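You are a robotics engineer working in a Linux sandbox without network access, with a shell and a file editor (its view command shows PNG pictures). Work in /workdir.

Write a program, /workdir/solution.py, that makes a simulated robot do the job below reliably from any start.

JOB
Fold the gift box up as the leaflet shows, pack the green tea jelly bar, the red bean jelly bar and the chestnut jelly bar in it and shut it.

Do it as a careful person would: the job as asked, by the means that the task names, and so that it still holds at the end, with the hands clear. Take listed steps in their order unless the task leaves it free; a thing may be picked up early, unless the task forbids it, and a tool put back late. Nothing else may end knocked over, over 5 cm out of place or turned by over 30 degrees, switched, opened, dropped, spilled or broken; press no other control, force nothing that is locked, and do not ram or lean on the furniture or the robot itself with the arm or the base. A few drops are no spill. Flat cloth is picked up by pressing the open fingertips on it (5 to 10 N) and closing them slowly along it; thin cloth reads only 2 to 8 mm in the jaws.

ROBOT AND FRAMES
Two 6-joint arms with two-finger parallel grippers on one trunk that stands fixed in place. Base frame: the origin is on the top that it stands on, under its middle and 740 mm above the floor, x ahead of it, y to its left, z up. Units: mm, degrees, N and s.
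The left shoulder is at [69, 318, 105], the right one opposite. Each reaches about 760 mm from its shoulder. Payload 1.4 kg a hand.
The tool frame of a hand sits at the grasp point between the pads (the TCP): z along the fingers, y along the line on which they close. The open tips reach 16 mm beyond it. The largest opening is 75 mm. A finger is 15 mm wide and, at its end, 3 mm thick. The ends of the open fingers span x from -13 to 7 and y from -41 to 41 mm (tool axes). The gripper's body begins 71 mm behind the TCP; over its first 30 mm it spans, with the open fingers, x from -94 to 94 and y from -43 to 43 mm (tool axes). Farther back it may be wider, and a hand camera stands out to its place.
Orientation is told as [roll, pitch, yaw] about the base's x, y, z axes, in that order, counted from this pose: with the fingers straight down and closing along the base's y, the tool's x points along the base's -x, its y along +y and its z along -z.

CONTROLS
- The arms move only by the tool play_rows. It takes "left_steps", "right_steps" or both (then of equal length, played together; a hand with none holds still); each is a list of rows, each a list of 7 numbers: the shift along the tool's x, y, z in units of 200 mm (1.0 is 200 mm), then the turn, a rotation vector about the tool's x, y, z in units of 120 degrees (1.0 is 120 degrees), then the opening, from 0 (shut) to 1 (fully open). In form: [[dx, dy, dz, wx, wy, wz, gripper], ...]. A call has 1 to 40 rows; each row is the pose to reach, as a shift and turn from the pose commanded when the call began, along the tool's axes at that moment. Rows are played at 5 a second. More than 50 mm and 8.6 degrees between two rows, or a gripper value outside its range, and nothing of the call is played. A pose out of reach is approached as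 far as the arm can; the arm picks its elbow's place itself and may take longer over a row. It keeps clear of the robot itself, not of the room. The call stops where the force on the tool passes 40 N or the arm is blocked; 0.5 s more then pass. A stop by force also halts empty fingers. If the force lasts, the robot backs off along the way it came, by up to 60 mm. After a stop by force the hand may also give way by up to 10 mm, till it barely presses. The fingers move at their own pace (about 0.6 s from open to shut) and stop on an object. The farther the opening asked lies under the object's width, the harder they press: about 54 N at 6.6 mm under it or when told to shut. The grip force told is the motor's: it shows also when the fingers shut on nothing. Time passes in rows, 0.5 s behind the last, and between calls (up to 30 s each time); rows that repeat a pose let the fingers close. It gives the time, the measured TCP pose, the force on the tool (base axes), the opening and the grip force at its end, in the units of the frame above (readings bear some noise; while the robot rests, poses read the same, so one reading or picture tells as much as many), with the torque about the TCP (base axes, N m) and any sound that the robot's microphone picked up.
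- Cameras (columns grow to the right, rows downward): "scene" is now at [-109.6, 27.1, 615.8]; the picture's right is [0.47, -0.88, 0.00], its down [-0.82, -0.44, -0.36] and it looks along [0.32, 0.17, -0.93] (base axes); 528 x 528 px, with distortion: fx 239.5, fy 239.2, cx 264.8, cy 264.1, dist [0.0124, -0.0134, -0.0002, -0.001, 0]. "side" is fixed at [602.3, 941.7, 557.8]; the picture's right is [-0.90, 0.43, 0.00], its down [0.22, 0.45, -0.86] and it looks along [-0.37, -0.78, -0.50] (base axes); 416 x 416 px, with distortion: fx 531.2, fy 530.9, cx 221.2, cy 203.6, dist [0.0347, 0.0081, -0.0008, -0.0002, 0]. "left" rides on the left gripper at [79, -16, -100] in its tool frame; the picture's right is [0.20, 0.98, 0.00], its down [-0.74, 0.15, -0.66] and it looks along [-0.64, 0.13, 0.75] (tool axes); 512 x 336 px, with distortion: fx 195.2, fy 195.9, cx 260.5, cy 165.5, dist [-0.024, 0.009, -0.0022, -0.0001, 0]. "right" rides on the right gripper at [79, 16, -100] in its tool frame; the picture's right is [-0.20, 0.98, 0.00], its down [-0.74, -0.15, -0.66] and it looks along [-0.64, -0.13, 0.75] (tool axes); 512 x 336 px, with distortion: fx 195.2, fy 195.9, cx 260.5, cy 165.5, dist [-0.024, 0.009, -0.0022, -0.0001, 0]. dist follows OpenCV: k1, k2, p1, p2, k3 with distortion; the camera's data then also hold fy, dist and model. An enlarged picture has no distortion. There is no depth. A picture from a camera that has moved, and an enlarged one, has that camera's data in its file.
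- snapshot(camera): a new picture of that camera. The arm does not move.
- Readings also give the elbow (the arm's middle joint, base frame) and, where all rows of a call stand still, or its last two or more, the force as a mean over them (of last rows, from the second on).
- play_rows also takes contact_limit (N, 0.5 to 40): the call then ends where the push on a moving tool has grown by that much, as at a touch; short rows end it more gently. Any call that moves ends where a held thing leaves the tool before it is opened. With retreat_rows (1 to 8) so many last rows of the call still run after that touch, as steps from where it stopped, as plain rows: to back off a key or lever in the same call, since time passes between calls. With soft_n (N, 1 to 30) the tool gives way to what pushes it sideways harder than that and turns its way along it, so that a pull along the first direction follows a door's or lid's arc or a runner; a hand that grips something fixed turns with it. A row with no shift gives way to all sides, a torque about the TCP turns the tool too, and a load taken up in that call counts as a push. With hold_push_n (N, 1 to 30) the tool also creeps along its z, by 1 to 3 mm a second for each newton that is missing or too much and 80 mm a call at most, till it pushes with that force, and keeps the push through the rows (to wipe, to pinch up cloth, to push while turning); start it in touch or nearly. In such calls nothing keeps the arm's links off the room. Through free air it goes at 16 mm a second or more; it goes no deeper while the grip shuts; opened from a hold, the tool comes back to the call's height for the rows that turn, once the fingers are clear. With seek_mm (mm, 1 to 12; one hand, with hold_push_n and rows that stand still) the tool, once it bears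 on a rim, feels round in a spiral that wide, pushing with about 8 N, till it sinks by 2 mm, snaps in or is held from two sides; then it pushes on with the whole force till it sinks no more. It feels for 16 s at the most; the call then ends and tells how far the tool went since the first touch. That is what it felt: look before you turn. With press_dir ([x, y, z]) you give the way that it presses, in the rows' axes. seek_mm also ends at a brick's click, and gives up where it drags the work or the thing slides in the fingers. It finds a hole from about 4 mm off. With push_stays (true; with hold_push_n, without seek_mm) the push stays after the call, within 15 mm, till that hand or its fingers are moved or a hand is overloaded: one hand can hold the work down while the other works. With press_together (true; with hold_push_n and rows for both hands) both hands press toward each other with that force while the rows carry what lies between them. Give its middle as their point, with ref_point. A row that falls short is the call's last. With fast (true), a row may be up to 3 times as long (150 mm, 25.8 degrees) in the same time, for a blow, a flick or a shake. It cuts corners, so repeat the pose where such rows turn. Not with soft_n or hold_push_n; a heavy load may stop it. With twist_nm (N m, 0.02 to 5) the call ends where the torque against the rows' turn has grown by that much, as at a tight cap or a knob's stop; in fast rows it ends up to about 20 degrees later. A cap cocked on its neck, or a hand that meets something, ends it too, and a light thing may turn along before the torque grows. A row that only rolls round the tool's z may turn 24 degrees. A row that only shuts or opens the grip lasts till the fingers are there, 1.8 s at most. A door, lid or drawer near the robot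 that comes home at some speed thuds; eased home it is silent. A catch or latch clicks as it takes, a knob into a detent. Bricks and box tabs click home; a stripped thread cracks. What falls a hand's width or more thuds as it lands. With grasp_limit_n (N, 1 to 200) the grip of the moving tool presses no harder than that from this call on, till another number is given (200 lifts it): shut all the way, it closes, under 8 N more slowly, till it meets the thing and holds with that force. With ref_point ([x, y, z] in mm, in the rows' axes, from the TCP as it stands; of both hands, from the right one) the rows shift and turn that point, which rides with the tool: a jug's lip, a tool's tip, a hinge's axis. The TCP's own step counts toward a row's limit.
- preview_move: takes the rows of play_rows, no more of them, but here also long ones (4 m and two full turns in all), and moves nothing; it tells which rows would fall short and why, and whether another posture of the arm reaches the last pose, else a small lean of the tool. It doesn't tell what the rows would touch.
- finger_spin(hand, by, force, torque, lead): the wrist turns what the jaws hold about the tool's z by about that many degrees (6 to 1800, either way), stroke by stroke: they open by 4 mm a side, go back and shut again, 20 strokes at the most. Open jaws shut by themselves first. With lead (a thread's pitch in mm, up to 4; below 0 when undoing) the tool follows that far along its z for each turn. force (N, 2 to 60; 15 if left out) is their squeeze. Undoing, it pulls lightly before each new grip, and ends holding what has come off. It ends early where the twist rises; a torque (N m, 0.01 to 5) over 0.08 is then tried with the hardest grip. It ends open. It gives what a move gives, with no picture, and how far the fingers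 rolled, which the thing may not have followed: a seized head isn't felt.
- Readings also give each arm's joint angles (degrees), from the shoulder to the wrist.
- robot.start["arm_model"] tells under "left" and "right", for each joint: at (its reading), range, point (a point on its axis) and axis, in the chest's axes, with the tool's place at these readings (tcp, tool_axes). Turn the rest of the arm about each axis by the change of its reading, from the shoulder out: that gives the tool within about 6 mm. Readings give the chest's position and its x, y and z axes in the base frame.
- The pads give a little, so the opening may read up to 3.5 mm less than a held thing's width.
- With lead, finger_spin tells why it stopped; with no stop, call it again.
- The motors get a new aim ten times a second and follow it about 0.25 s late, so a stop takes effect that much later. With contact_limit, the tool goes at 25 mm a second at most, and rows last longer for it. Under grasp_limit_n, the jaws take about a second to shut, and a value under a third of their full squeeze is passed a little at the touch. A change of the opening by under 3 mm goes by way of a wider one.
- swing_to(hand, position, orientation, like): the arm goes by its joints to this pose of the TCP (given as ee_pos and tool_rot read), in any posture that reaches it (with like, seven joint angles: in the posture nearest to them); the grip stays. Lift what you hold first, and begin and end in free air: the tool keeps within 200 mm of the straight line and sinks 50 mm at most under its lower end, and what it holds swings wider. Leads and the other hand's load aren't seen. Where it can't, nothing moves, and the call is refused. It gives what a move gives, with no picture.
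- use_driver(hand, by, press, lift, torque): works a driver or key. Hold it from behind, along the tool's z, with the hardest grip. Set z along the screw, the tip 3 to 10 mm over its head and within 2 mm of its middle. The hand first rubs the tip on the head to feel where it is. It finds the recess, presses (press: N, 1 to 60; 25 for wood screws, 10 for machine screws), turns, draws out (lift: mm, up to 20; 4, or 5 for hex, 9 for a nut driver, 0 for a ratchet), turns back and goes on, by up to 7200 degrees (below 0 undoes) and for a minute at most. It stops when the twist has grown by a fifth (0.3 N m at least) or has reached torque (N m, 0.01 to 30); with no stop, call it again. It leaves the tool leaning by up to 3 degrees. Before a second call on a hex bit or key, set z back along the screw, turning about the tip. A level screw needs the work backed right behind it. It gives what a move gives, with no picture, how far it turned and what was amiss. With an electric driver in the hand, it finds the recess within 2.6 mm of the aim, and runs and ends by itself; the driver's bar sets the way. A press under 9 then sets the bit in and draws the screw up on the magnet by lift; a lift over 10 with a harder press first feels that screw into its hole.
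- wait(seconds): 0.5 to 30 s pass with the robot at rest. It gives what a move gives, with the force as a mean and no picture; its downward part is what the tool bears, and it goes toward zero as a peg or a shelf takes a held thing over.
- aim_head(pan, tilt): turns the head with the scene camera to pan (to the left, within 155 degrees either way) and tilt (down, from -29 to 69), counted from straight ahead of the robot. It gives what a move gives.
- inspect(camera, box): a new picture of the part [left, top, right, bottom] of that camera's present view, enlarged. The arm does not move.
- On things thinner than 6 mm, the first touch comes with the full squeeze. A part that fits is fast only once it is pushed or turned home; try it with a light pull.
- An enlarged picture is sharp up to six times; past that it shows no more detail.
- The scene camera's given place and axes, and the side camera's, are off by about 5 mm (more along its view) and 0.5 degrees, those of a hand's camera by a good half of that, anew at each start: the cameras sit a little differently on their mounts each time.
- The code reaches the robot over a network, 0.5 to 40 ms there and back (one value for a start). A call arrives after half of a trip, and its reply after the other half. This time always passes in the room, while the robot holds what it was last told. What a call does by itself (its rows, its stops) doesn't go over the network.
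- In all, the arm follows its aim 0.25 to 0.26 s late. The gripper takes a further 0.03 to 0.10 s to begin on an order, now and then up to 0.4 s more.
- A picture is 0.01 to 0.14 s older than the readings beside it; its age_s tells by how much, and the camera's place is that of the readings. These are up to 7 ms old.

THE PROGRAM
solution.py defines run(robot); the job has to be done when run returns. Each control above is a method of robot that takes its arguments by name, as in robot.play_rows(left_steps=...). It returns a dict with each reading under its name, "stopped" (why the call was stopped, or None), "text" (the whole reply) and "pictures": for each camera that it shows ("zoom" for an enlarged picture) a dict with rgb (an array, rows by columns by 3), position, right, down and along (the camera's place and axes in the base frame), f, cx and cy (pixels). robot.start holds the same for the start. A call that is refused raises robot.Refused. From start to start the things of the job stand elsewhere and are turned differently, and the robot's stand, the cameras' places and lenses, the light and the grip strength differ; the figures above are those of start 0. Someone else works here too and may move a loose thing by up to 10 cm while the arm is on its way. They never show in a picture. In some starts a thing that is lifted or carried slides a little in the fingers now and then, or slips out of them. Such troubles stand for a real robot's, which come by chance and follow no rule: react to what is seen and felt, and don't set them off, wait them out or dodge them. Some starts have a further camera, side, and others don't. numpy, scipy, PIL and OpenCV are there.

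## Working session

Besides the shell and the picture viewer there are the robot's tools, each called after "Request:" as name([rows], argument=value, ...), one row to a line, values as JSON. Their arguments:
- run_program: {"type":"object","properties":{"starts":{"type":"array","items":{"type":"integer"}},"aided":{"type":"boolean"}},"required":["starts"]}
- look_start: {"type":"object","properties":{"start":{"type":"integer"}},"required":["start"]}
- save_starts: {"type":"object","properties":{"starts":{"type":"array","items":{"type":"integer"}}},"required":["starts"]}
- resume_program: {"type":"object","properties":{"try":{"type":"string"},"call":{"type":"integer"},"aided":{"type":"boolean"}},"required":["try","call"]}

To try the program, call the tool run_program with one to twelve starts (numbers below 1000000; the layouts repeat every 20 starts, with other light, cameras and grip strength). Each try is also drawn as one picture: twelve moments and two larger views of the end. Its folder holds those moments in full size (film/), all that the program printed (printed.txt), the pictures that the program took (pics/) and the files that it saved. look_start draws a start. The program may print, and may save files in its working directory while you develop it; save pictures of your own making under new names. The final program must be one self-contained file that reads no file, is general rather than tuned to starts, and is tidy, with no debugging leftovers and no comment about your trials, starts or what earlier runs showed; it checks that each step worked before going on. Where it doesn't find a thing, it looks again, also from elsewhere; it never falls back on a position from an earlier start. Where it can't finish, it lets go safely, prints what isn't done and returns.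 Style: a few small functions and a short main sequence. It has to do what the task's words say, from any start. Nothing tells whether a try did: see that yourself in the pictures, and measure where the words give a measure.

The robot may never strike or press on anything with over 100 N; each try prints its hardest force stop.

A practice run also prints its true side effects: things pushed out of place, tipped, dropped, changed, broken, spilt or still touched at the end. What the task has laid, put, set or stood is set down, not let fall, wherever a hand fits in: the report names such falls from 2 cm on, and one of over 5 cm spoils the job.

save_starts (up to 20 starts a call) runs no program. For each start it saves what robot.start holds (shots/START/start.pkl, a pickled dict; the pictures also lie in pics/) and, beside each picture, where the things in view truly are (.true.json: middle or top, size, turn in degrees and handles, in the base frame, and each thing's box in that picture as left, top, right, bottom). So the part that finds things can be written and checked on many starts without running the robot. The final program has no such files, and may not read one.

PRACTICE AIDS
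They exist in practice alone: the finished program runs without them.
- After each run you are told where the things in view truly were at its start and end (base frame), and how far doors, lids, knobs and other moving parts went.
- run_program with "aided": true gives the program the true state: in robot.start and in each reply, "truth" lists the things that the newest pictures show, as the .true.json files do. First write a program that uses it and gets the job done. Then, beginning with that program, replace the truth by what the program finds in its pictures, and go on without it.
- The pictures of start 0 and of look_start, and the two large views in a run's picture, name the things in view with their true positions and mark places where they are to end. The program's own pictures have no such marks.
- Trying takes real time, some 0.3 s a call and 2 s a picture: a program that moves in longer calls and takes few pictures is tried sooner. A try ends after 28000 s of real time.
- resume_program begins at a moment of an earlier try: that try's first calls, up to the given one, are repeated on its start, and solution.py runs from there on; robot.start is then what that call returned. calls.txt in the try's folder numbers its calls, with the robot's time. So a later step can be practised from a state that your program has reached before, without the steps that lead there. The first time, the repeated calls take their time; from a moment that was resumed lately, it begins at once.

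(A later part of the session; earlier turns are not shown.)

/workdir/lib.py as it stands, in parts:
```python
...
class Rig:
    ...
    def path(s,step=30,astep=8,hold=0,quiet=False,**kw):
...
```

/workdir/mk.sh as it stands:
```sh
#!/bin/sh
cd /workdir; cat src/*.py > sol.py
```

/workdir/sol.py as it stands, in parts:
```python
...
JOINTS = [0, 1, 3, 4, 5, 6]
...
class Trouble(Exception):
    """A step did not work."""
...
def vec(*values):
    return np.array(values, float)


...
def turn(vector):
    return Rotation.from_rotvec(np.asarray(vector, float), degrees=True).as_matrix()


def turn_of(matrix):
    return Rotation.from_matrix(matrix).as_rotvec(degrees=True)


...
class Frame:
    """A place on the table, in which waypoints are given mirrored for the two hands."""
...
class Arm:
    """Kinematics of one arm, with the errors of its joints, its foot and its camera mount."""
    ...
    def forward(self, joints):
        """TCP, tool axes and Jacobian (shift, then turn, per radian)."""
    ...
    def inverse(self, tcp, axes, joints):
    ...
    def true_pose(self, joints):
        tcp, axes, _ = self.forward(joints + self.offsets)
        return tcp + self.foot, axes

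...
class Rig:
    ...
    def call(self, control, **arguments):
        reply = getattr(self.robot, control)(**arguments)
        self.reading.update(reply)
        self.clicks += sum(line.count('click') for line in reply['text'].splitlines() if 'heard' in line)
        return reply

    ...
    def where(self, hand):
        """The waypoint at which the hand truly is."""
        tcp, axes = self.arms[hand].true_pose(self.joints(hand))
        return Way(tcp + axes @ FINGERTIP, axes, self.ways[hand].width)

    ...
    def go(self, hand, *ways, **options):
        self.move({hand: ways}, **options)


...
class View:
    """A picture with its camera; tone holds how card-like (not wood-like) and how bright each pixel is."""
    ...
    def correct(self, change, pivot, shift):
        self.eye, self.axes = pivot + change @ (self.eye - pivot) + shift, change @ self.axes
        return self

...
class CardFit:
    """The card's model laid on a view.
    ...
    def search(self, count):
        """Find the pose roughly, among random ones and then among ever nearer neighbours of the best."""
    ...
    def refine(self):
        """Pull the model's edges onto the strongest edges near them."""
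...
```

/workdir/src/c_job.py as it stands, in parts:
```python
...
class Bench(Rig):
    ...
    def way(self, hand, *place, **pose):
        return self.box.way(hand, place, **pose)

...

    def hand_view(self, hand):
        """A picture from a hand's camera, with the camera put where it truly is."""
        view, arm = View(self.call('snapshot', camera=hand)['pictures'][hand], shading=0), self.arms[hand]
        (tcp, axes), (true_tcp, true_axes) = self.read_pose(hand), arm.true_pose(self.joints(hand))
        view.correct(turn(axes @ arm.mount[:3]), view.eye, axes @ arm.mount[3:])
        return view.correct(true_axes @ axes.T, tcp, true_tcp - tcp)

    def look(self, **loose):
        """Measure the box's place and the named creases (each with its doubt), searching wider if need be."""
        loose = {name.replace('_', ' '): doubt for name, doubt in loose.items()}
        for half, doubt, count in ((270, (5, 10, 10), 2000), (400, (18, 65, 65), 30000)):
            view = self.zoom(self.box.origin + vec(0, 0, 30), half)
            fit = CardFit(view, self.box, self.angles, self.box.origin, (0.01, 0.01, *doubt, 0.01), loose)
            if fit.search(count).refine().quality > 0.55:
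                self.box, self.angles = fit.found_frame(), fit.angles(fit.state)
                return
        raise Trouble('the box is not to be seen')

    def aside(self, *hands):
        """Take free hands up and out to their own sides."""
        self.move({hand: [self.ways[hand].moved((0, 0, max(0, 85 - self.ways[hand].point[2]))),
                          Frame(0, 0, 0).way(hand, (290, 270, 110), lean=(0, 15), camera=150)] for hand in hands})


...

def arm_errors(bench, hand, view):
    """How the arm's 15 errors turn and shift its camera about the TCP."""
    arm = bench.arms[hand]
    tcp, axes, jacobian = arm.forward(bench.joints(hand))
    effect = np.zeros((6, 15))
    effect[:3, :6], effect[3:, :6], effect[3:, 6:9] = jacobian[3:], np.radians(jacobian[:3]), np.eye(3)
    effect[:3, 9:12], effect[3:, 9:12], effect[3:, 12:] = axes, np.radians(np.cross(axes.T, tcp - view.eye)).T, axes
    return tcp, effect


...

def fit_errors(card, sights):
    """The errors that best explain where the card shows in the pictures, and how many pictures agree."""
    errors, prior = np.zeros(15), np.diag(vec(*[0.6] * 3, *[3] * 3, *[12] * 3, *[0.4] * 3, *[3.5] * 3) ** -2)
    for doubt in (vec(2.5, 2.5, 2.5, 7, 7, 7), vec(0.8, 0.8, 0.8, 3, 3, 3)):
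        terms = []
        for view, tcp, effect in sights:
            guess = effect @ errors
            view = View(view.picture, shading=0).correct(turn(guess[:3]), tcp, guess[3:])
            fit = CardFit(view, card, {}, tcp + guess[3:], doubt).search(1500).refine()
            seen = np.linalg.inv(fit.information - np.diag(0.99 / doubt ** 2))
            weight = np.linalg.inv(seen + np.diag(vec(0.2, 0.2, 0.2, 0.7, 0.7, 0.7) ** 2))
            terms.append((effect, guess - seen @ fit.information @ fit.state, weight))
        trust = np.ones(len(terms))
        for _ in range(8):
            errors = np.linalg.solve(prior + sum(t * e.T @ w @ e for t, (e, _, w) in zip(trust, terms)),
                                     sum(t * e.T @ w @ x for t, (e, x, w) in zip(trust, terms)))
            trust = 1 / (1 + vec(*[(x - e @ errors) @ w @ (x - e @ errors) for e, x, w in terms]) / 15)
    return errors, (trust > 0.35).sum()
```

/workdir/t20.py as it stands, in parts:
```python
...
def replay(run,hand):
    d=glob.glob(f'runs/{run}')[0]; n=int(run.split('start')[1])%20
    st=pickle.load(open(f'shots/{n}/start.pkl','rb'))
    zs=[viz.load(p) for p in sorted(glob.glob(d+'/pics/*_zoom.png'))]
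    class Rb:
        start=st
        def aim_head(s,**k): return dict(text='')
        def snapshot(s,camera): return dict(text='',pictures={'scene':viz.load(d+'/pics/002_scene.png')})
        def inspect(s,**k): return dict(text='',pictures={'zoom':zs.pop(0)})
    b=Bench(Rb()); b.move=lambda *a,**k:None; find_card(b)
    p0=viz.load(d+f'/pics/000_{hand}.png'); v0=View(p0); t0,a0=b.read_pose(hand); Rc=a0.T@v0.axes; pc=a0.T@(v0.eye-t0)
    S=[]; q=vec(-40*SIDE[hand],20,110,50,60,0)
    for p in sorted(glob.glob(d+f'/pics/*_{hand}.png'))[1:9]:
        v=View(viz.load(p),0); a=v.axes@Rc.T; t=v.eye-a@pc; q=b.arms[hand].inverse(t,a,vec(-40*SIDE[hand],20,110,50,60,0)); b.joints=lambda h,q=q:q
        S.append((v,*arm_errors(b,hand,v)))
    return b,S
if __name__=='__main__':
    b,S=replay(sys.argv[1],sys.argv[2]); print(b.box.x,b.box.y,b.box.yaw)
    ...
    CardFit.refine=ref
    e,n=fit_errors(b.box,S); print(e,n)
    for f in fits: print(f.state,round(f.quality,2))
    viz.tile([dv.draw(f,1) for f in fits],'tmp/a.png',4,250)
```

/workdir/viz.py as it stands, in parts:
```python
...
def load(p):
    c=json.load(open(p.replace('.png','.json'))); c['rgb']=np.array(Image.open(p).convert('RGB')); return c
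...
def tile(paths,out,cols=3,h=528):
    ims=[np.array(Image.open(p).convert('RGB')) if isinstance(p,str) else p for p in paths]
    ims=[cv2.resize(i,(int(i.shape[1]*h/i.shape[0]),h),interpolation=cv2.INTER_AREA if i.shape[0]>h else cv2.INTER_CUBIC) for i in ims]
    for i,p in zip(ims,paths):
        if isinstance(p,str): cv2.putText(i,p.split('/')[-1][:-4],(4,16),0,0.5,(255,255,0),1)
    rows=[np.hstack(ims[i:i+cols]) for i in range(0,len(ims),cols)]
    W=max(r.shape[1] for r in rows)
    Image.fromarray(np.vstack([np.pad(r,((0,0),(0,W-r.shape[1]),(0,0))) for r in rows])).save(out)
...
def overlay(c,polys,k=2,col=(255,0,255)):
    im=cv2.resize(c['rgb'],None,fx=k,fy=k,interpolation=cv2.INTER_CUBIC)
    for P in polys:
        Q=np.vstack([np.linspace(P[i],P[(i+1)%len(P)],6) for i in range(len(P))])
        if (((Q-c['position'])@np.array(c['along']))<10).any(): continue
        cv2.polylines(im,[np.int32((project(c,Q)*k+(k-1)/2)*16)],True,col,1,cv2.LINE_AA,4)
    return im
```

```bash
cd /workdir; python3 - <<'E'
p='src/c_job.py'; s=open(p).read()
a=s.index('def fit_errors')
s=s[:a]+'''def fit_errors(card, sights):
    """The errors that best explain where the card shows in the pictures, and how many pictures agree."""
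    errors, prior = np.zeros(15), np.diag(vec(*[0.8] * 3, *[4] * 3, *[18] * 3, *[0.4] * 3, *[3.5] * 3) ** -2)
    for turn_doubt, shift_doubt, count in ((5, 14, 5000), (2.5, 7, 1500), (0.8, 3, 500)):
        terms, doubt = [], np.repeat([turn_doubt, shift_doubt], 3)
        for view, tcp, effect in sights:
            guess = effect @ errors
            view = View(view.picture, shading=0).correct(turn(guess[:3]), tcp, guess[3:])
            fit = CardFit(view, card, {}, tcp + guess[3:], doubt).search(count).refine()
            seen = np.linalg.inv(fit.information - np.diag(0.99 / doubt ** 2))
            weight = np.linalg.inv(seen + np.diag(vec(0.2, 0.2, 0.2, 0.7, 0.7, 0.7) ** 2))
            if fit.quality > 0.55:
                terms.append((effect, guess - seen @ fit.information @ fit.state, weight))
        trust = np.ones(len(terms))
        for _ in range(8 if terms else 0):
            errors = np.linalg.solve(prior + sum(t * e.T @ w @ e for t, (e, _, w) in zip(trust, terms)),
                                     sum(t * e.T @ w @ x for t, (e, x, w) in zip(trust, terms)))
            trust = 1 / (1 + vec(*[(x - e @ errors) @ w @ (x - e @ errors) for e, x, w in terms]) / 15)
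    return errors, (trust > 0.35).sum()
'''
open(p,'w').write(s)
E
./mk.sh; time python3 t20.py 061_start16 left; for s in 0 2 9; do for h in left right; do python3 t20.py 061_start$s $h | sed -n '2p' | tr '\n' ' ' | sed 's/  */ /g'; echo; done; done
```

```text
206.2764220138452 132.5599676163295 170.1520466712845
[ -0.1  -0.7   0.2  -9.    2.2  -0.3 -40.1  -6.6   3.4  -0.2  -0.2   0.1  -7.1  -1.1  -0.9] 5
[-2.4 10.1  0.5  5.5  5.6 12. ] 0.83
[ 3.3  9.4 -0.   2.2 19.9  1.3] 0.82
[  2.7  10.6  -2.3   4.2   8.6 -30.2] 0.99
[  7.9   5.7  -0.5  19.3  41.4 -11.4] 0.98
[  7.5   5.2  -1.3  26.7  24.5 -35. ] 1.0
[  9.6   0.9   0.9  -6.5  20.9 -28.3] 0.35
[ 6.   8.2  4.1 25.6 51.1 -0.7] 0.77
[ 4.   9.4 -0.2  3.2 31.3 -9.6] 0.97
[-0.7  0.2  0.  -2.5  0.4  0.6] 0.83
[ 0.3  0.   0.   0.2 -1.2 -1.6] 0.82
[ 2.4  0.7 -0.5  3.7  2.6 -1.1] 0.99
[-0.1  0.4 -0.4  1.6 -2.1 -1.9] 0.98
[-0.2 -0.4 -0.1  2.6 -2.9  1.7] 1.0
[  0.7   4.3   3.5 -15.9  -6.2 -16.3] 0.86
[-0.7  0.8  3.5 12.4 12.9 -0.8] 0.77
[-0.   0.1  0.1  1.2  0.3 -2. ] 0.97
[-0.7  0.2  0.1 -1.8  1.   1.7] 0.83
[ 0.3 -0.   0.   0.8  0.4 -0.5] 0.82
[ 2.3  0.6 -0.5  1.2  3.8 -2.4] 0.99
[-0.1  0.2 -0.2  0.6 -1.7  0.1] 0.98
[-0.1 -0.3 -0.1  0.3 -1.   0.2] 1.0
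[ 0.9  2.1 -0.4 -9.6  2.6 -2.6] 0.33
[-0.2  0.9  3.2 10.8 11.6  1.3] 0.77
[-0.   0.2  0.  -0.2  0.8 -0.3] 0.97
[-0.6 0.2 0.4 0. -1.6 -2. 1.2 -0.4 -0.7 -0.2 -0.5 -0. -6.7 2.1 3.9] 7 
[-0.6 0.4 0.5 1.4 0.4 -4.6 3. 1.9 -4.7 -0.2 -0.2 -0. -2.7 -1.1 0. ] 6 
[-0.4 0.1 0.7 -1.1 0.8 -0.2 -6.8 4.8 0.2 -0.1 -0.4 -0. -3.4 0.7 1.3] 8 
[-0.2 0.1 -0. 2.1 -0.4 -1.1 4.8 7.8 -5.6 -0.3 -0.3 -0. 1.8 0.4 -3.2] 8 
[ -0.4 -0. 0.3 -1.6 -0.8 -1.1 -11.3 6.2 -0.7 -0.4 -0.1 0. 1.1 -0.1 -0.9] 8 
[ -0.1 0.3 -0.5 -3.4 -0. -0.6 -22.9 4.2 -3.3 0.1 -0. -0. -1.3 1.3 1.3] 7 
real	0m10.671s
user	0m10.431s
sys	0m0.686s
```

```bash
cd /workdir; python3 - <<'E'
p='src/c_job.py'; s=open(p).read()
a=s.index('    def hand_view'); b=s.index('    def look')
s=s[:a]+'''    def hand_picture(self, hand):
        return self.call('snapshot', camera=hand)['pictures'][hand], self.joints(hand)

'''+s[b:]
a=s.index('def arm_errors')
s=s[:a]+'''def hand_view(arm, picture, joints):
    """A picture from a hand's camera, with the camera put where it truly is."""
    view, (tcp, axes, _), (true_tcp, true_axes) = View(picture, shading=0), arm.forward(joints), arm.true_pose(joints)
    view.correct(turn(axes @ arm.mount[:3]), view.eye, axes @ arm.mount[3:])
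    return view.correct(true_axes @ axes.T, tcp, true_tcp - tcp)


def error_effect(arm, joints, eye):
    """How the arm's 15 errors turn and shift its camera about the TCP."""
    tcp, axes, jacobian = arm.forward(joints + arm.offsets)
    effect = np.zeros((6, 15))
    effect[:3, :6], effect[3:, :6], effect[3:, 6:9] = jacobian[3:], np.radians(jacobian[:3]), np.eye(3)
    effect[:3, 9:12], effect[3:, 12:] = axes, axes
    effect[3:, 9:12] = np.radians(np.cross(axes.T, tcp + arm.foot - eye)).T
    return effect


def fit_errors(arm, card, sights):
    """Give the arm the errors that best explain where the card shows; returns how many pictures agree."""
    errors, prior = np.zeros(15), np.diag(vec(*[0.8] * 3, *[4] * 3, *[18] * 3, *[0.4] * 3, *[3.5] * 3) ** -2)
    for turn_doubt, shift_doubt, count in ((5, 14, 5000), (2.5, 7, 1500), (1, 3, 500)):
        terms, doubt = [], np.repeat([turn_doubt, shift_doubt], 3)
        for picture, joints in sights:
            view = hand_view(arm, picture, joints)
            fit = CardFit(view, card, {}, arm.true_pose(joints)[0], doubt).search(count).refine()
            seen, effect = np.linalg.inv(fit.information - np.diag(0.99 / doubt ** 2)), error_effect(arm, joints, view.eye)
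            weight = np.linalg.inv(seen + np.diag(vec(0.2, 0.2, 0.2, 0.7, 0.7, 0.7) ** 2))
            if fit.quality > 0.55:
                terms.append((effect, effect @ errors - seen @ fit.information @ fit.state, weight))
        trust = np.ones(len(terms))
        for _ in range(8 if terms else 0):
            errors = np.linalg.solve(prior + sum(t * e.T @ w @ e for t, (e, _, w) in zip(trust, terms)),
                                     sum(t * e.T @ w @ x for t, (e, x, w) in zip(trust, terms)))
            trust = 1 / (1 + vec(*[(x - e @ errors) @ w @ (x - e @ errors) for e, x, w in terms]) / 15)
        arm.offsets, arm.foot, arm.mount = np.split(errors, [6, 9])
    return (trust > 0.35).sum()


def calibrate(bench, hand):
    """Look at the flat card from several poses and work out the arm's errors."""
    over, sights = Frame(230, np.clip(0.6 * bench.box.y, -55, 55), 0), []
    for *place, lean, camera in ((10, 100, 80, (10, 45), 180), (-40, 40, 80, (10, 25), 180),
                                 (-40, 100, 120, (-35, 45), 180), (10, -20, 80, (-35, 0), 140),
                                 (60, -20, 120, (-35, 45), 35), (-40, 100, 80, (-35, 25), 35),
                                 (10, 40, 80, (10, 0), 35), (10, 80, 90, (0, 20), 100)):
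        bench.go(hand, over.way(hand, place, lean, camera))
        sights.append(bench.hand_picture(hand))
    bench.aside(hand)
    agreeing = fit_errors(bench.arms[hand], bench.box, sights)
    bench.ways[hand] = bench.where(hand)
    if agreeing < 4:
        raise Trouble(f'the {hand} camera does not see the card where the head does')
'''
open(p,'w').write(s)
p='t20.py'; s=open(p).read()
s=s.replace("S.append((v,*arm_errors(b,hand,v)))","S.append((v.picture,q))")
s=s.replace("e,n=fit_errors(b.box,S); print(e,n)","a=b.arms[sys.argv[2]]; n=fit_errors(a,b.box,S); print(a.offsets,a.foot,a.mount,n)")
s=s.replace("for f in fits: print(f.state,round(f.quality,2))","for f,(p,q) in zip(fits[-8:],S): print(f.state,round(f.quality,2),q.round())").replace("for f in fits],","for f in fits[-8:]],")
open(p,'w').write(s)
E
./mk.sh; time python3 t20.py 061_start16 left
```

```text
206.2764220138452 132.5599676163295 170.1520466712845
[ 0.3 -0.4  0.  -9.2  2.5 -0.2] [-40.2  -5.7   1.4] [-0.1 -0.2  0.  -5.9 -0.1  0.8] 5
[-0.4  0.1  0.  -1.2  0.5  0.7] 0.83 [  4.   2. 124.  63.  45.   1.]
[ 0.3 -0.2  0.1  0.4 -0.4 -0.5] 0.82 [ 32.  -8. 125.  57.  63.  33.]
[ 2.3  0.7 -0.2 -0.   3.  -2.1] 0.99 [ 11. -67. 152.  44.  57.  27.]
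[-0.2  0.  -0.1 -0.1 -1.1  0.5] 0.98 [ 71.   5. 110.  51. 124.  27.]
[-0.2 -0.2 -0.1 -0.2 -0.7  0. ] 1.0 [ 58. -28. 150.   1.  95. 271.]
[  0.9   4.6   3.  -14.2  -4.4 -16.7] 0.85 [ 90. -54. 156.  48. 124. 296.]
[-0.1  0.5  3.3 11.3 11.1  0.9] 0.77 [ 53.   5. 105.  77.  83. 268.]
[ 0.   0.1  0.   0.1  0.8 -0.2] 0.97 [ 37. -12. 119.  61.  74. -42.]
real	0m8.608s
user	0m8.398s
sys	0m0.664s
```

View /workdir/tmp/a.png

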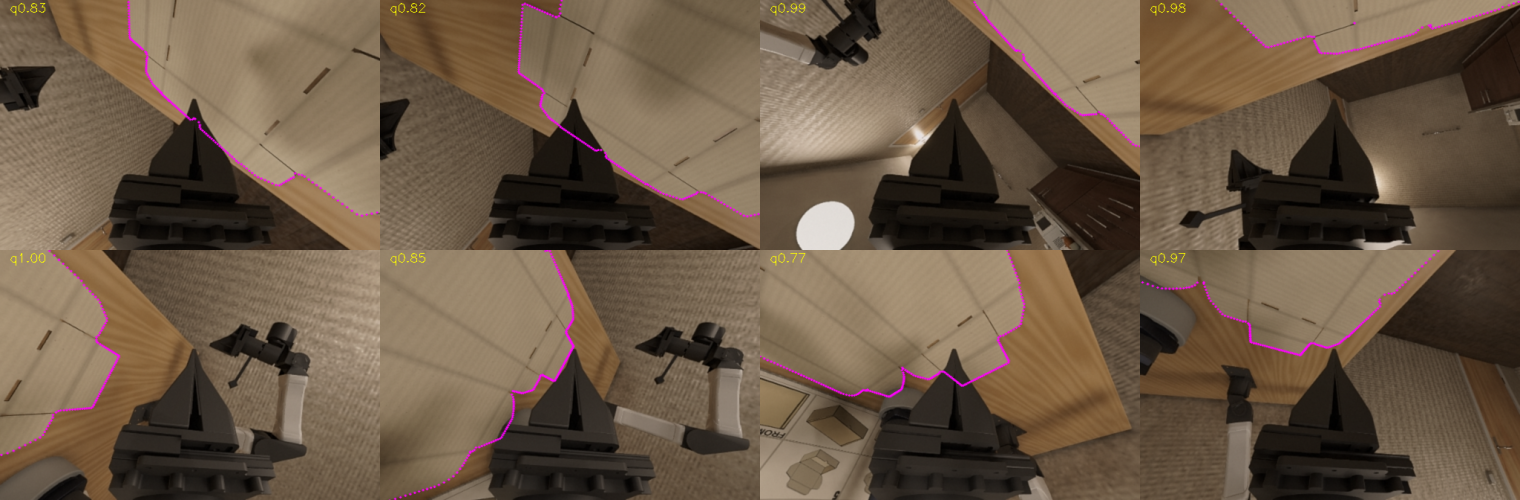

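```bash
cd /workdir; for s in 0 2 9; do for h in left right; do echo $s $h; python3 t20.py 061_start$s $h | sed -n '2,10p' | awk 'NR==1 || NR==4 || NR==7 || NR==8'; done; done; grep -h age_s runs/061_start16/pics/0[012]*_left.json | tr '\n' ' '; python3 -c "
import json,glob
for s in (16,0,2,9): print(s,[json.load(open(f)).get('age_s') for f in sorted(glob.glob(f'runs/061_start{s}/pics/0*_left.json'))])"
```

```text
0 left
[-0.6  0.2  0.3  0.  -1.5 -2.1] [ 1.  -0.3 -0.7] [-0.2 -0.5 -0.  -6.6  2.3  4. ] 7
[0.2 0.5 0.1 0.3 0.2 0. ] 0.99 [ 12. -67. 152.  46.  58.  28.]
[ 0.1  0.  -0.1 -1.2 -0.3 -0.6] 0.52 [ 91. -53. 156.  49. 123. 297.]
[-0.2  0.6 -0.1 -0.5  1.8 -0.2] 0.63 [ 52.   6. 104.  76.  82. 266.]
0 right
[-0.7  0.4  0.5  1.4  0.5 -4.6] [ 2.8  2.  -4.9] [-0.2 -0.2 -0.  -2.5 -1.1  0. ] 6
[-0.1  0.  -0.2 -0.7  0.   0.6] 0.95 [ 60. -46. 151.  18.  97.  57.]
[ 0.3  0.1 -0.2 -1.1  0.   0.3] 0.55 [ 90. -18. 142.  28. 124. -64.]
[ 0.3  0.8  0.1  1.  -3.1  0.6] 0.68 [ 62.  26.  78.  80.  81. -83.]
2 left
[-0.4  0.1  0.7 -1.1  0.8 -0.2] [-6.7  4.8  0.2] [-0.1 -0.4 -0.  -3.4  0.7  1.3] 8
[ 0.6  0.5  0.4  1.2  0.6 -0.9] 1.0 [ 17. -67. 152.  44.  61.  31.]
[-0.2  0.2  0.3 -0.6  0.5 -0.3] 0.64 [ 91. -50. 155.  46. 124. 297.]
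[-0.2  0.5 -0.  -0.4  1.3  0.5] 0.64 [ 53.   7. 104.  75.  82. 267.]
2 right
[-0.2  0.1 -0.   2.1 -0.4 -1.1] [ 4.8  7.7 -5.7] [-0.3 -0.3 -0.   1.8  0.4 -3.1] 8
[-0.3  0.5 -0.3  1.6  0.6  0.5] 0.99 [ 59. -48. 152.  19.  96.  56.]
[ 0.1  0.1 -0.  -1.6  0.3  0.5] 0.64 [ 90. -20. 143.  28. 124. -64.]
[ 0.1  0.7  0.1  0.4 -1.4 -0. ] 0.68 [ 62.  25.  80.  80.  81. -83.]
9 left
[-0.4 -0.   0.3 -1.5 -0.9 -1.1] [-11.4   6.3  -0.7] [-0.4 -0.1  0.   1.   0.  -0.8] 8
[ 0.5  0.7  0.3  2.   0.  -0.4] 0.98 [ 13. -68. 153.  45.  59.  28.]
[ 0.1 -0.   0.2 -0.3  0.9 -0.3] 0.63 [ 91. -52. 155.  49. 124. 297.]
[-0.   0.4 -0.3 -0.8 -0.1 -0.1] 0.66 [ 52.   6. 104.  76.  82. 267.]
9 right
[-0.   0.3 -0.5 -3.4 -0.1 -0.6] [-22.7   4.   -3.5] [ 0.1 -0.1 -0.  -1.3  1.2  1.6] 7
[-0.2  0.  -0.2  0.3  0.2 -0.4] 0.99 [ 60. -46. 151.  18.  97.  57.]
[-0.2 -0.2  0.1 -1.2  0.1  0.6] 0.55 [ 90. -18. 142.  28. 124. -64.]
[ 0.   0.6  0.1 -0.2 -1.5  0.1] 0.8 [ 62.  26.  79.  80.  81. -83.]
{"position": [64.0, 544.7, 263.8], "right": [-0.1981, 0.9801, 0.005], "down": [0.7498, 0.1483, 0.6448], "along": [0.6312, 0.1315, -0.7644], "f": 195.2, "cx": 260.5, "cy": 165.5, "fy": 195.9, "dist": [-0.024, 0.009, -0.0022, -0.0001, 0], "model": "radial", "age_s": 0.034} {"position": [179.3, 231.6, 183.7], "right": [-0.2678, 0.7064, -0.6551], "down": [0.8248, 0.5196, 0.2232], "along": [0.4981, -0.4806, -0.7217], "f": 195.2, "cx": 260.5, "cy": 165.5, "fy": 195.9, "dist": [-0.024, 0.009, -0.0022, -0.0001, 0], "model": "radial", "age_s": 0.05} {"position": [128.9, 135.5, 203.2], "right": [-0.232, 0.8909, -0.3905], "down": [0.8318, 0.3898, 0.3951], "along": [0.5042, -0.2332, -0.8315], "f": 195.2, "cx": 260.5, "cy": 165.5, "fy": 195.9, "dist": [-0.024, 0.009, -0.0022, -0.0001, 0], "model": "radial", "age_s": 0.022} {"position":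 [64.1, 202.5, 153.7], "right": [0.072, 0.6524, -0.7544], "down": [0.286, 0.7111, 0.6423], "along": [0.9555, -0.2621, -0.1354], "f": 195.2, "cx": 260.5, "cy": 165.5, "fy": 195.9, "dist": [-0.024, 0.009, -0.0022, -0.0001, 0], "model": "radial", "age_s": 0.036} {"position": [115.1, 75.8, 132.2], "right": [0.3791, 0.8864, 0.2653], "down": [0.1565, -0.3441, 0.9259], "along": [0.912, -0.3096, -0.2692], "f": 195.2, "cx": 260.5, "cy": 165.5, "fy": 195.9, "dist": [-0.024, 0.009, -0.0022, -0.0001, 0], "model": "radial", "age_s": 0.04} {"position": [291.6, 168.4, 172.1], "right": [0.4564, -0.3328, 0.8252], "down": [-0.8852, -0.0765, 0.4588], "along": [-0.0895, -0.9399, -0.3294], "f": 195.2, "cx": 260.5, "cy": 165.5, "fy": 195.9, "dist": [-0.024, 0.009, -0.0022, -0.0001, 0], "model": "radial", "age_s": 0.029} {"position": [183.5, 264.6, 174.3], "right": [0.5038, -0.5195, 0.6901], "down": [-0.8637, -0.2961, 0.4077], "along": [-0.0075, -0.8016, -0.5979], "f": 195.2, "cx": 260.5, "cy": 165.5, "fy": 195.9, "dist": [-0.024, 0.009, -0.0022, -0.0001, 0], "model": "radial", "age_s": 0.034} {"position": [310.4, 159.1, 187.7], "right": [0.7242, -0.6747, -0.1426], "down": [-0.3934, -0.5741, 0.7181], "along": [-0.5663, -0.4639, -0.6813], "f": 195.2, "cx": 260.5, "cy": 165.5, "fy": 195.9, "dist": [-0.024, 0.009, -0.0022, -0.0001, 0], "model": "radial", "age_s": 0.048} {"position": [210.8, 248.7, 173.7], "right": [0.9305, 0.3424, -0.1298], "down": [0.2795, -0.4351, 0.8559], "along": [0.2366, -0.8328, -0.5006], "f": 195.2, "cx": 260.5, "cy": 165.5, "fy": 195.9, "dist": [-0.024, 0.009, -0.0022, -0.0001, 0], "model": "radial", "age_s": 0.051} 16 [0.034, 0.05, 0.022, 0.036, 0.04, 0.029, 0.034, 0.048, 0.051]
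0 [0.032, 0.029, 0.015, 0.026, 0.015, 0.038, 0.025, 0.036, 0.015]
2 [0.073, 0.062, 0.08, 0.084, 0.076, 0.064, 0.078, 0.095, 0.064]
9 [0.017, 0.046, 0.028, 0.033, 0.029, 0.036, 0.02, 0.015, 0.03]
```

```bash
cd /workdir; cat > t21.py <<'E'
from t20 import *
hand=sys.argv[2]; b,S=replay(sys.argv[1],hand); a=b.arms[hand]; fit_errors(a,b.box,S); print(a.offsets,a.foot)
out=[]
for p,q in S:
    v=hand_view(a,p,q); t,R=a.true_pose(q)
    f=CardFit(v,b.box,{},t,vec(5,5,5,14,14,14)).search(5000).refine()
    Q=turn(f.state[:3]).T; t2=t-Q@f.state[3:6]; R2=Q@R
    q2=a.inverse(t2-a.foot,R2,q); t0,R0,_=a.forward(q)
    print(q.round(),'dq',q2-q,'dp',t2-t0,'dR',turn_of(R2@R0.T),'tool',turn_of(R0.T@R2),round(f.quality,2),np.sqrt(np.diag(np.linalg.inv(f.information))).max().round(1))
E
python3 t21.py 061_start16 left; python3 t21.py 061_start9 right; python3 - <<'E'
import pickle,numpy as np
s=pickle.load(open('/workdir/shots/16/start.pkl','rb')); print(s['left_ee_pos'],s['left_tool_rot'],s['left_joint angles'],s['arm_model']['left'])
E
```

```text
[ 0.3 -0.4  0.  -9.2  2.5 -0.2] [-40.2  -5.7   1.4]
[  4.   2. 124.  63.  45.   1.] dq [ 0.6 -0.4 -0.1 -9.5  3.1  0.2] dp [ -9.7  -4.1 -12.8] dR [  2.3 -10.   -0.7] tool [-3.  -6.8  7.1] 0.83 0.9
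[ 32.  -8. 125.  57.  63.  33.] dq [ 0.1 -0.5  0.1 -9.1  2.2 -0.4] dp [ -8.5 -19.7  -0.2] dR [-3.3 -9.3 -0. ] tool [ 2.9 -8.3  4.6] 0.82 1.0
[ 11. -67. 152.  44.  57.  27.] dq [  0.6  -2.4   1.5 -11.1   2.1   2.2] dp [-14.2  -9.2  25.3] dR [ -2.6 -10.5   2.2] tool [ 3.3 -9.6  4.4] 0.99 4.5
[ 71.   5. 110.  51. 124.  27.] dq [ 0.8  0.1 -0.2 -8.7  3.5  0.8] dp [-24.9 -37.   11.1] dR [-7.7 -5.9  1. ] tool [ 0.6 -8.2 -5.3] 0.98 1.5
[ 58. -28. 150.   1.  95. 271.] dq [ 0.2 -0.5 -0.1 -8.7  2.6 -0.1] dp [-27.3 -15.5  37.6] dR [-7.2 -6.   2. ] tool [-9.3  2.3 -0.8] 1.0 2.2
[ 90. -54. 156.  48. 124. 296.] dq [ -8.   -7.5   0.8 -11.6  -2.7 -14.1] dp [-19.8 -26.2  39.7] dR [-10.2  -6.   -3. ] tool [-12.1  -1.7  -1.1] 0.85 1.1
[ 53.   5. 105.  77.  83. 268.] dq [ 4.1 -0.1  0.  -9.4  3.6  0.2] dp [-24.1 -45.7   2.4] dR [-5.7 -8.4 -4.1] tool [-9.   4.   4.8] 0.76 1.3
[ 37. -12. 119.  61.  74. -42.] dq [ 0.6 -0.4 -0.  -9.2  2.7  0. ] dp [ -5.8 -24.8   9. ] dR [-3.7 -9.3  0.3] tool [-8.1 -5.2  3. ] 0.97 1.5
[-0.   0.3 -0.5 -3.4 -0.1 -0.6] [-22.7   4.   -3.5]
[ 27.   2. 124.  39.  46.  34.] dq [-0.   0.2 -0.2 -3.8 -0.1 -0.3] dp [-11.1   9.9  -2.3] dR [ 1.9 -3.7  0.2] tool [-1.6 -2.3 -3. ] 0.91 1.1
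[ 50.   6. 111.  48.  66.  53.] dq [ 0.1  0.2 -0.7 -3.1  0.4 -0.4] dp [-13.3  14.9  -0.1] dR [ 2.6 -2.8  0.4] tool [-2.4 -2.3 -2. ] 0.82 0.7
[ 60. -46. 151.  18.  97.  57.] dq [-0.8  0.1 -0.3 -3.5 -1.2 -0.8] dp [-17.3  12.1  10.3] dR [ 3.2 -1.9  0.6] tool [-3.3 -1.6  0. ] 0.98 2.5
[ 76.  29.  78.  63. 123.  33.] dq [-0.2 -0.3  0.4 -3.7 -0.2 -0.6] dp [-18.4  16.   -3.1] dR [ 3.1 -0.8  0.3] tool [-1.6 -2.4  1.5] 0.88 2.0
[ 70.  -2. 132.  -5. 105. -83.] dq [-0.1  0.3 -0.9 -2.6 -0.4 -1. ] dp [-19.6  13.7   9.6] dR [ 2.6 -1.6  0.8] tool [ 3.  -0.7 -0.1] 0.83 1.1
[ 90. -18. 142.  28. 124. -64.] dq [-0.9 -0.1  0.1 -4.2 -0.9 -1.2] dp [-20.   16.1   1.5] dR [3.6 0.2 0.4] tool [ 2.6 -1.7  1.8] 0.55 0.7
[ 62.  26.  79.  80.  81. -83.] dq [ 0.2  0.3 -0.4 -3.8  0.5 -0.3] dp [-14.2  19.9  -4.6] dR [ 3.2 -2.2  0.5] tool [ 3.8  0.  -1. ] 0.8 0.4
[ 53.   5. 104.  55.  78. -25.] dq [ 0.6 -0.6 -0.  -3.1  0.9 -0.1] dp [-15.6  15.3   1.7] dR [ 2.6 -3.   0.5] tool [ 2.2 -3.  -1.5] 0.76 1.2
[141.8, 560.2, 163.1] [0.2, 0.8, -0.3] [-63.7, 4.3, 0.0, 91.5, 84.3, 90.8, -64.0] {'at': [-63.69, 4.3, 0.0, 91.55, 84.33, 90.82, -63.98], 'range': [[-148.0, 173.0], [-88.0, 118.0], [0.0, 0.0], [2.0, 175.0], [-88.0, 88.0], [2.0, 178.0], [-118.0, 118.0]], 'point': [[60.0, 300.0, -40.9], [68.9, 317.9, 0.0], [68.9, 317.9, 0.0], [77.7, 335.6, 263.3], [188.4, 559.6, 298.0], [205.8, 594.8, 223.9], [187.8, 559.5, 188.7]], 'axis': [[0.0, 0.0, -1.0], [-0.8964, 0.4433, 0.0], [0.0, 0.0, 0.0], [-0.8964, 0.4433, 0.0], [-0.8964, 0.4433, 0.0], [0.4433, 0.8964, -0.0031], [0.0143, -0.0036, 0.9999]], 'slides': [False, False, False, False, False, False, False], 'tcp': [141.9, 560.2, 58.4], 'tool_axes': [[-0.9999, 0.0052, 0.0143], [0.0052, 1.0, 0.0035], [-0.0143, 0.0036, -0.9999]]}
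```

```bash
cd /workdir; cat > t22.py <<'E'
import viz,numpy as np,cv2,glob,sys
ims=[]
for s in (16,9,0):
    c=viz.load(sorted(glob.glob(f'runs/061_start{s}/pics/*_zoom.png'))[0]); t=np.radians(np.arange(0,360,20))
    P=[np.c_[60+36*np.cos(t),y+36*np.sin(t),z+0*t] for y in (300,-300) for z in (0,64)]
    ims.append(viz.overlay(c,P,1))
viz.tile(ims,'tmp/a.png',3,520)
E
python3 t22.py
```

```text
(no output)
```

View /workdir/tmp/a.png

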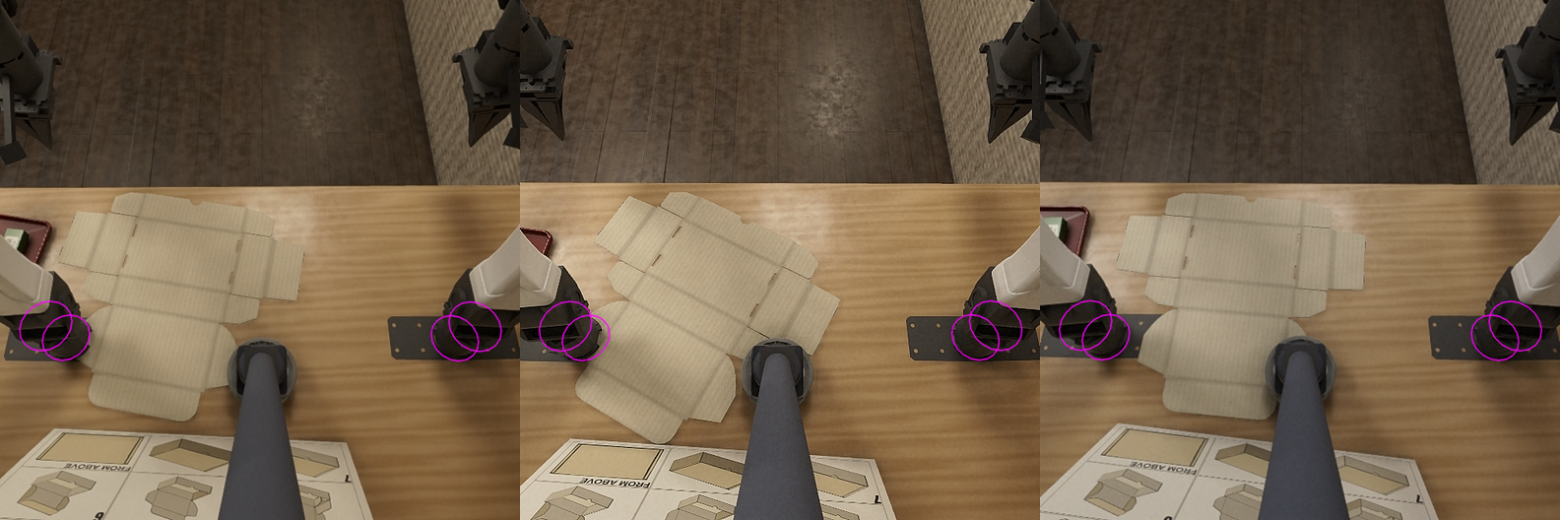

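```bash
cd /workdir; python3 - <<'E'
import pickle,numpy as np
from sol import *
np.set_printoptions(precision=1,suppress=True,linewidth=200)
s0=pickle.load(open('shots/0/start.pkl','rb'))
for n in (16,9,2):
    s=pickle.load(open(f'shots/{n}/start.pkl','rb'))
    for h in HANDS:
        print(n,h,Arm(s0,h).forward(np.array(s[h+'_joint angles'])[JOINTS])[0]-s[h+'_ee_pos'], s[h+'_ee_pos'],s[h+'_elbow'],s[h+'_joint angles'])
import dev,glob
for f in sorted(glob.glob('runs/061_start9/st_*.pkl')):
    i,st=pickle.load(open(f,'rb')); r=st['reading']
    for h in HANDS: print(f,h,st['arms'][h].forward(np.array(r[h+'_joint angles'])[JOINTS])[0]-r[h+'_ee_pos'])
E
```

```text
16 left [0.2 0.2 0.4] [141.8, 560.2, 163.1] [78.1, 336.0, 367.8] [-63.7, 4.3, 0.0, 91.5, 84.3, 90.8, -64.0]
16 right [-0.   0.2 -0.2] [397.4, -296.7, 126.1] [198.2, -298.9, 340.9] [0.4, 26.6, 0.0, 71.8, 83.5, 89.8, 0.8]
9 left [ 0.1 -0.2 -0. ] [397.3, 296.3, 130.8] [195.8, 299.0, 342.1] [0.4, 26.1, 0.0, 71.3, 83.9, 89.6, 0.4]
9 right [-0.   0.4 -0.2] [396.6, -296.3, 126.4] [197.9, -298.8, 341.1] [0.4, 26.5, 0.0, 71.9, 83.6, 89.5, 0.5]
2 left [-0.1 -0.2 -0. ] [397.2, 296.3, 112.4] [194.0, 299.0, 342.8] [0.4, 25.6, 0.0, 76.2, 79.4, 89.6, 0.4]
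2 right [-0.  -0.4 -0.1] [398.4, -296.1, 119.0] [198.1, -299.0, 341.1] [0.4, 26.5, 0.0, 73.5, 81.7, 89.7, 0.4]
runs/061_start9/st_1.6.pkl left [0.2 0.1 0.2]
runs/061_start9/st_1.6.pkl right [ 0.   0.3 -0.1]
runs/061_start9/st_107.3.pkl left [0.3 0.2 0.2]
runs/061_start9/st_107.3.pkl right [-0.3 -0.1 -0.1]
runs/061_start9/st_136.4.pkl left [-0.2 -0.   0.3]
runs/061_start9/st_136.4.pkl right [ 0.2 -0.2  0.2]
runs/061_start9/st_177.3.pkl left [ 0.1 -0.2  0.2]
runs/061_start9/st_177.3.pkl right [-0.2  0.3 -0.1]
runs/061_start9/st_48.6.pkl left [ 0.4 -0.1  0.4]
runs/061_start9/st_48.6.pkl right [ 0.  -0.1 -0. ]
```

```bash
cd /workdir; cat > t23.py <<'E'
from t20 import *
from scipy.optimize import least_squares
import os
def data(run,hand):
    fn=f'tmp/cal_{run}_{hand}.pkl'
    if os.path.exists(fn): return pickle.load(open(fn,'rb'))
    b,S=replay(run,hand); a=b.arms[hand]; fit_errors(a,b.box,S); out=[]
    for p,q in S:
        v=hand_view(a,p,q); t,R=a.true_pose(q)
        f=CardFit(v,b.box,{},t,vec(5,5,5,14,14,14)).search(5000).refine(); Q=turn(f.state[:3]).T
        eye=t+Q@(v.eye-t-f.state[3:6]); ax=Q@v.axes; v0=View(p); t0,R0,_=a.forward(q)
        W=np.linalg.inv(np.linalg.inv(f.information)+np.diag(vec(.15,.15,.15,.5,.5,.5)**2))
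        if f.quality>.5: out.append((q,eye,ax,R0.T@(v0.eye-t0),R0.T@v0.axes,np.linalg.cholesky(W).T))
    pickle.dump((a,out),open(fn,'wb')); return a,out
def m_after(a,q,e): t,R,_=a.forward(q+e[:6]); return t+e[6:9],R
def m_before(a,q,e):
    t,R,_=a.forward(q); q2=q
    for _ in range(5):
        t2,R2,J=a.forward(q2); q2=q2+np.degrees(np.linalg.solve(J,np.r_[t+e[6:9]-t2,np.radians(turn_of(R@R2.T))]))
    return a.forward(q2+e[:6])[:2]
def fit(a,D,m):
    def res(e,show=False):
        r=[]
        for q,eye,ax,pc,Rc,L in D:
            t,R=m(a,q,e); E=t+R@(pc+e[12:15]); A=R@turn(e[9:12])@Rc; Q=ax@A.T
            x=np.r_[turn_of(Q),eye+Q@(t-E)-t]; r.append(L@x)
            if show: print('   ',q.round(),x)
        return np.r_[np.concatenate(r),e/vec(*[1]*3,*[5]*3,*[25]*3,*[.4]*3,*[3.5]*3)]
    s=least_squares(res,np.zeros(15),diff_step=None,x_scale=1,jac='3-point'); return s,res
if __name__=='__main__':
  for run,hand in (('061_start16','left'),('061_start9','right'),('061_start9','left'),('061_start2','right'),('061_start0','right')):
    a,D=data(run,hand)
    for m in (m_after,m_before):
        s,res=fit(a,D,m); print(run,hand,m.__name__,len(D),'chi2',round(2*s.cost),s.x)
        if '16' in run: res(s.x,True)
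E
python3 t23.py
```

```text
061_start16 left m_after 8 chi2 3172 [  2.1   0.6  -1.5  -8.1   3.5   0.7 -39.6   2.    7.9  -0.8  -1.1   0.1  -2.5  -1.5  11.4]
    [  4.   2. 124.  63.  45.   1.] [-1.2 -0.5  0.6  3.1  3.6 -1.6]
    [ 32.  -8. 125.  57.  63.  33.] [-2.   0.6  0.3  3.5  3.   0.5]
    [ 11. -67. 152.  44.  57.  27.] [-2.5 -1.3 -0.1 -3.3 -0.6 -4.5]
    [ 71.   5. 110.  51. 124.  27.] [ 0.2  1.2  1.3  0.2  0.4 -1.8]
    [ 58. -28. 150.   1.  95. 271.] [ 0.7 -0.2  1.5 -2.8  6.4 -4.8]
    [ 90. -54. 156.  48. 124. 296.] [ 0.  -3.9 -2.2 11.9  2.7 10.7]
    [ 53.   5. 105.  77.  83. 268.] [  0.6  -0.7  -2.5 -10.7 -14.5   0. ]
    [ 37. -12. 119.  61.  74. -42.] [-0.1  0.4  0.4  0.8 -0.5  0.7]
061_start16 left m_before 8 chi2 4263 [  2.4  -0.   -0.1  -7.5   4.7   0.6 -31.   -7.4  11.1  -1.1  -1.3   0.2  -1.4  -0.7   8.1]
    [  4.   2. 124.  63.  45.   1.] [-2.5 -1.2  0.7  4.1  6.9 -3.4]
    [ 32.  -8. 125.  57.  63.  33.] [-3.1  0.4  0.3  3.2  4.8 -1.3]
    [ 11. -67. 152.  44.  57.  27.] [-1.1 -2.5 -1.1 -6.   7.4 -2.4]
    [ 71.   5. 110.  51. 124.  27.] [-1.1  1.7  1.6 -2.  -0.  -3.8]
    [ 58. -28. 150.   1.  95. 271.] [ 0.3 -1.1  1.2 -5.4  6.6 -1. ]
    [ 90. -54. 156.  48. 124. 296.] [-0.3 -4.6 -1.2 10.3  6.9 15.4]
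    [ 53.   5. 105.  77.  83. 268.] [  0.1  -1.   -2.  -14.5 -11.3  -4.1]
    [ 37. -12. 119.  61.  74. -42.] [-0.6  0.3  0.4 -1.1  1.7 -1. ]
061_start9 right m_after 8 chi2 75 [  0.1   0.1  -0.3  -3.4  -0.1  -0.5 -21.5   3.9  -3.6   0.1  -0.   -0.1  -1.3   1.2   1.9]
061_start9 right m_before 8 chi2 81 [  0.2   0.2  -0.2  -3.6   0.2  -0.5 -20.8   3.3  -2.2   0.1  -0.1  -0.   -1.3   1.1   2.4]
061_start9 left m_after 8 chi2 89 [ -0.5   0.    0.5  -1.8  -0.9  -1.2 -11.5   6.2   0.   -0.5  -0.1   0.    1.1  -0.1  -0.8]
061_start9 left m_before 8 chi2 102 [ -0.5   0.    0.4  -1.7  -0.9  -1.1 -11.2   6.   -0.1  -0.5  -0.1   0.    1.3  -0.1  -0.8]
061_start2 right m_after 8 chi2 104 [-0.2  0.1  0.1  2.  -0.4 -1.1  5.   7.8 -5.7 -0.3 -0.3 -0.   1.7  0.4 -3.4]
061_start2 right m_before 8 chi2 107 [-0.2  0.1  0.2  1.9 -0.4 -1.1  4.9  7.9 -5.3 -0.3 -0.3 -0.   1.7  0.4 -3.3]
061_start0 right m_after 7 chi2 112 [-0.7  0.4  1.1  0.7  0.5 -4.6  2.8  2.4 -2.2 -0.2 -0.2 -0.  -3.  -1.4 -0.1]
061_start0 right m_before 7 chi2 113 [-0.7  0.4  1.   0.8  0.5 -4.6  2.7  2.4 -2.3 -0.2 -0.2 -0.  -3.  -1.4  0. ]
```

```bash
cd /workdir; cat > t22.py <<'E'
import viz,numpy as np,cv2,glob,sys
from PIL import Image
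ims=[]
for s in (16,9,0):
    c=viz.load(sorted(glob.glob(f'runs/061_start{s}/pics/*_zoom.png'))[0]); print(c['rgb'].shape, c['f'],c['cx'],c['cy'])
    im=(255*(c['rgb']/255)**.5).astype(np.uint8); H=im.shape[0]
    ims.append(im[:int(H*.75),:int(H*.3)]); ims.append(im[:int(H*.75),int(H*.7):])
viz.tile(ims,'tmp/a.png',6,640)
E
python3 t22.py
```

```text
(528, 528, 3) 416.4 263.7 295.7
(528, 528, 3) 417.2 264.5 295.1
(528, 528, 3) 416.7 263.7 294.7
```

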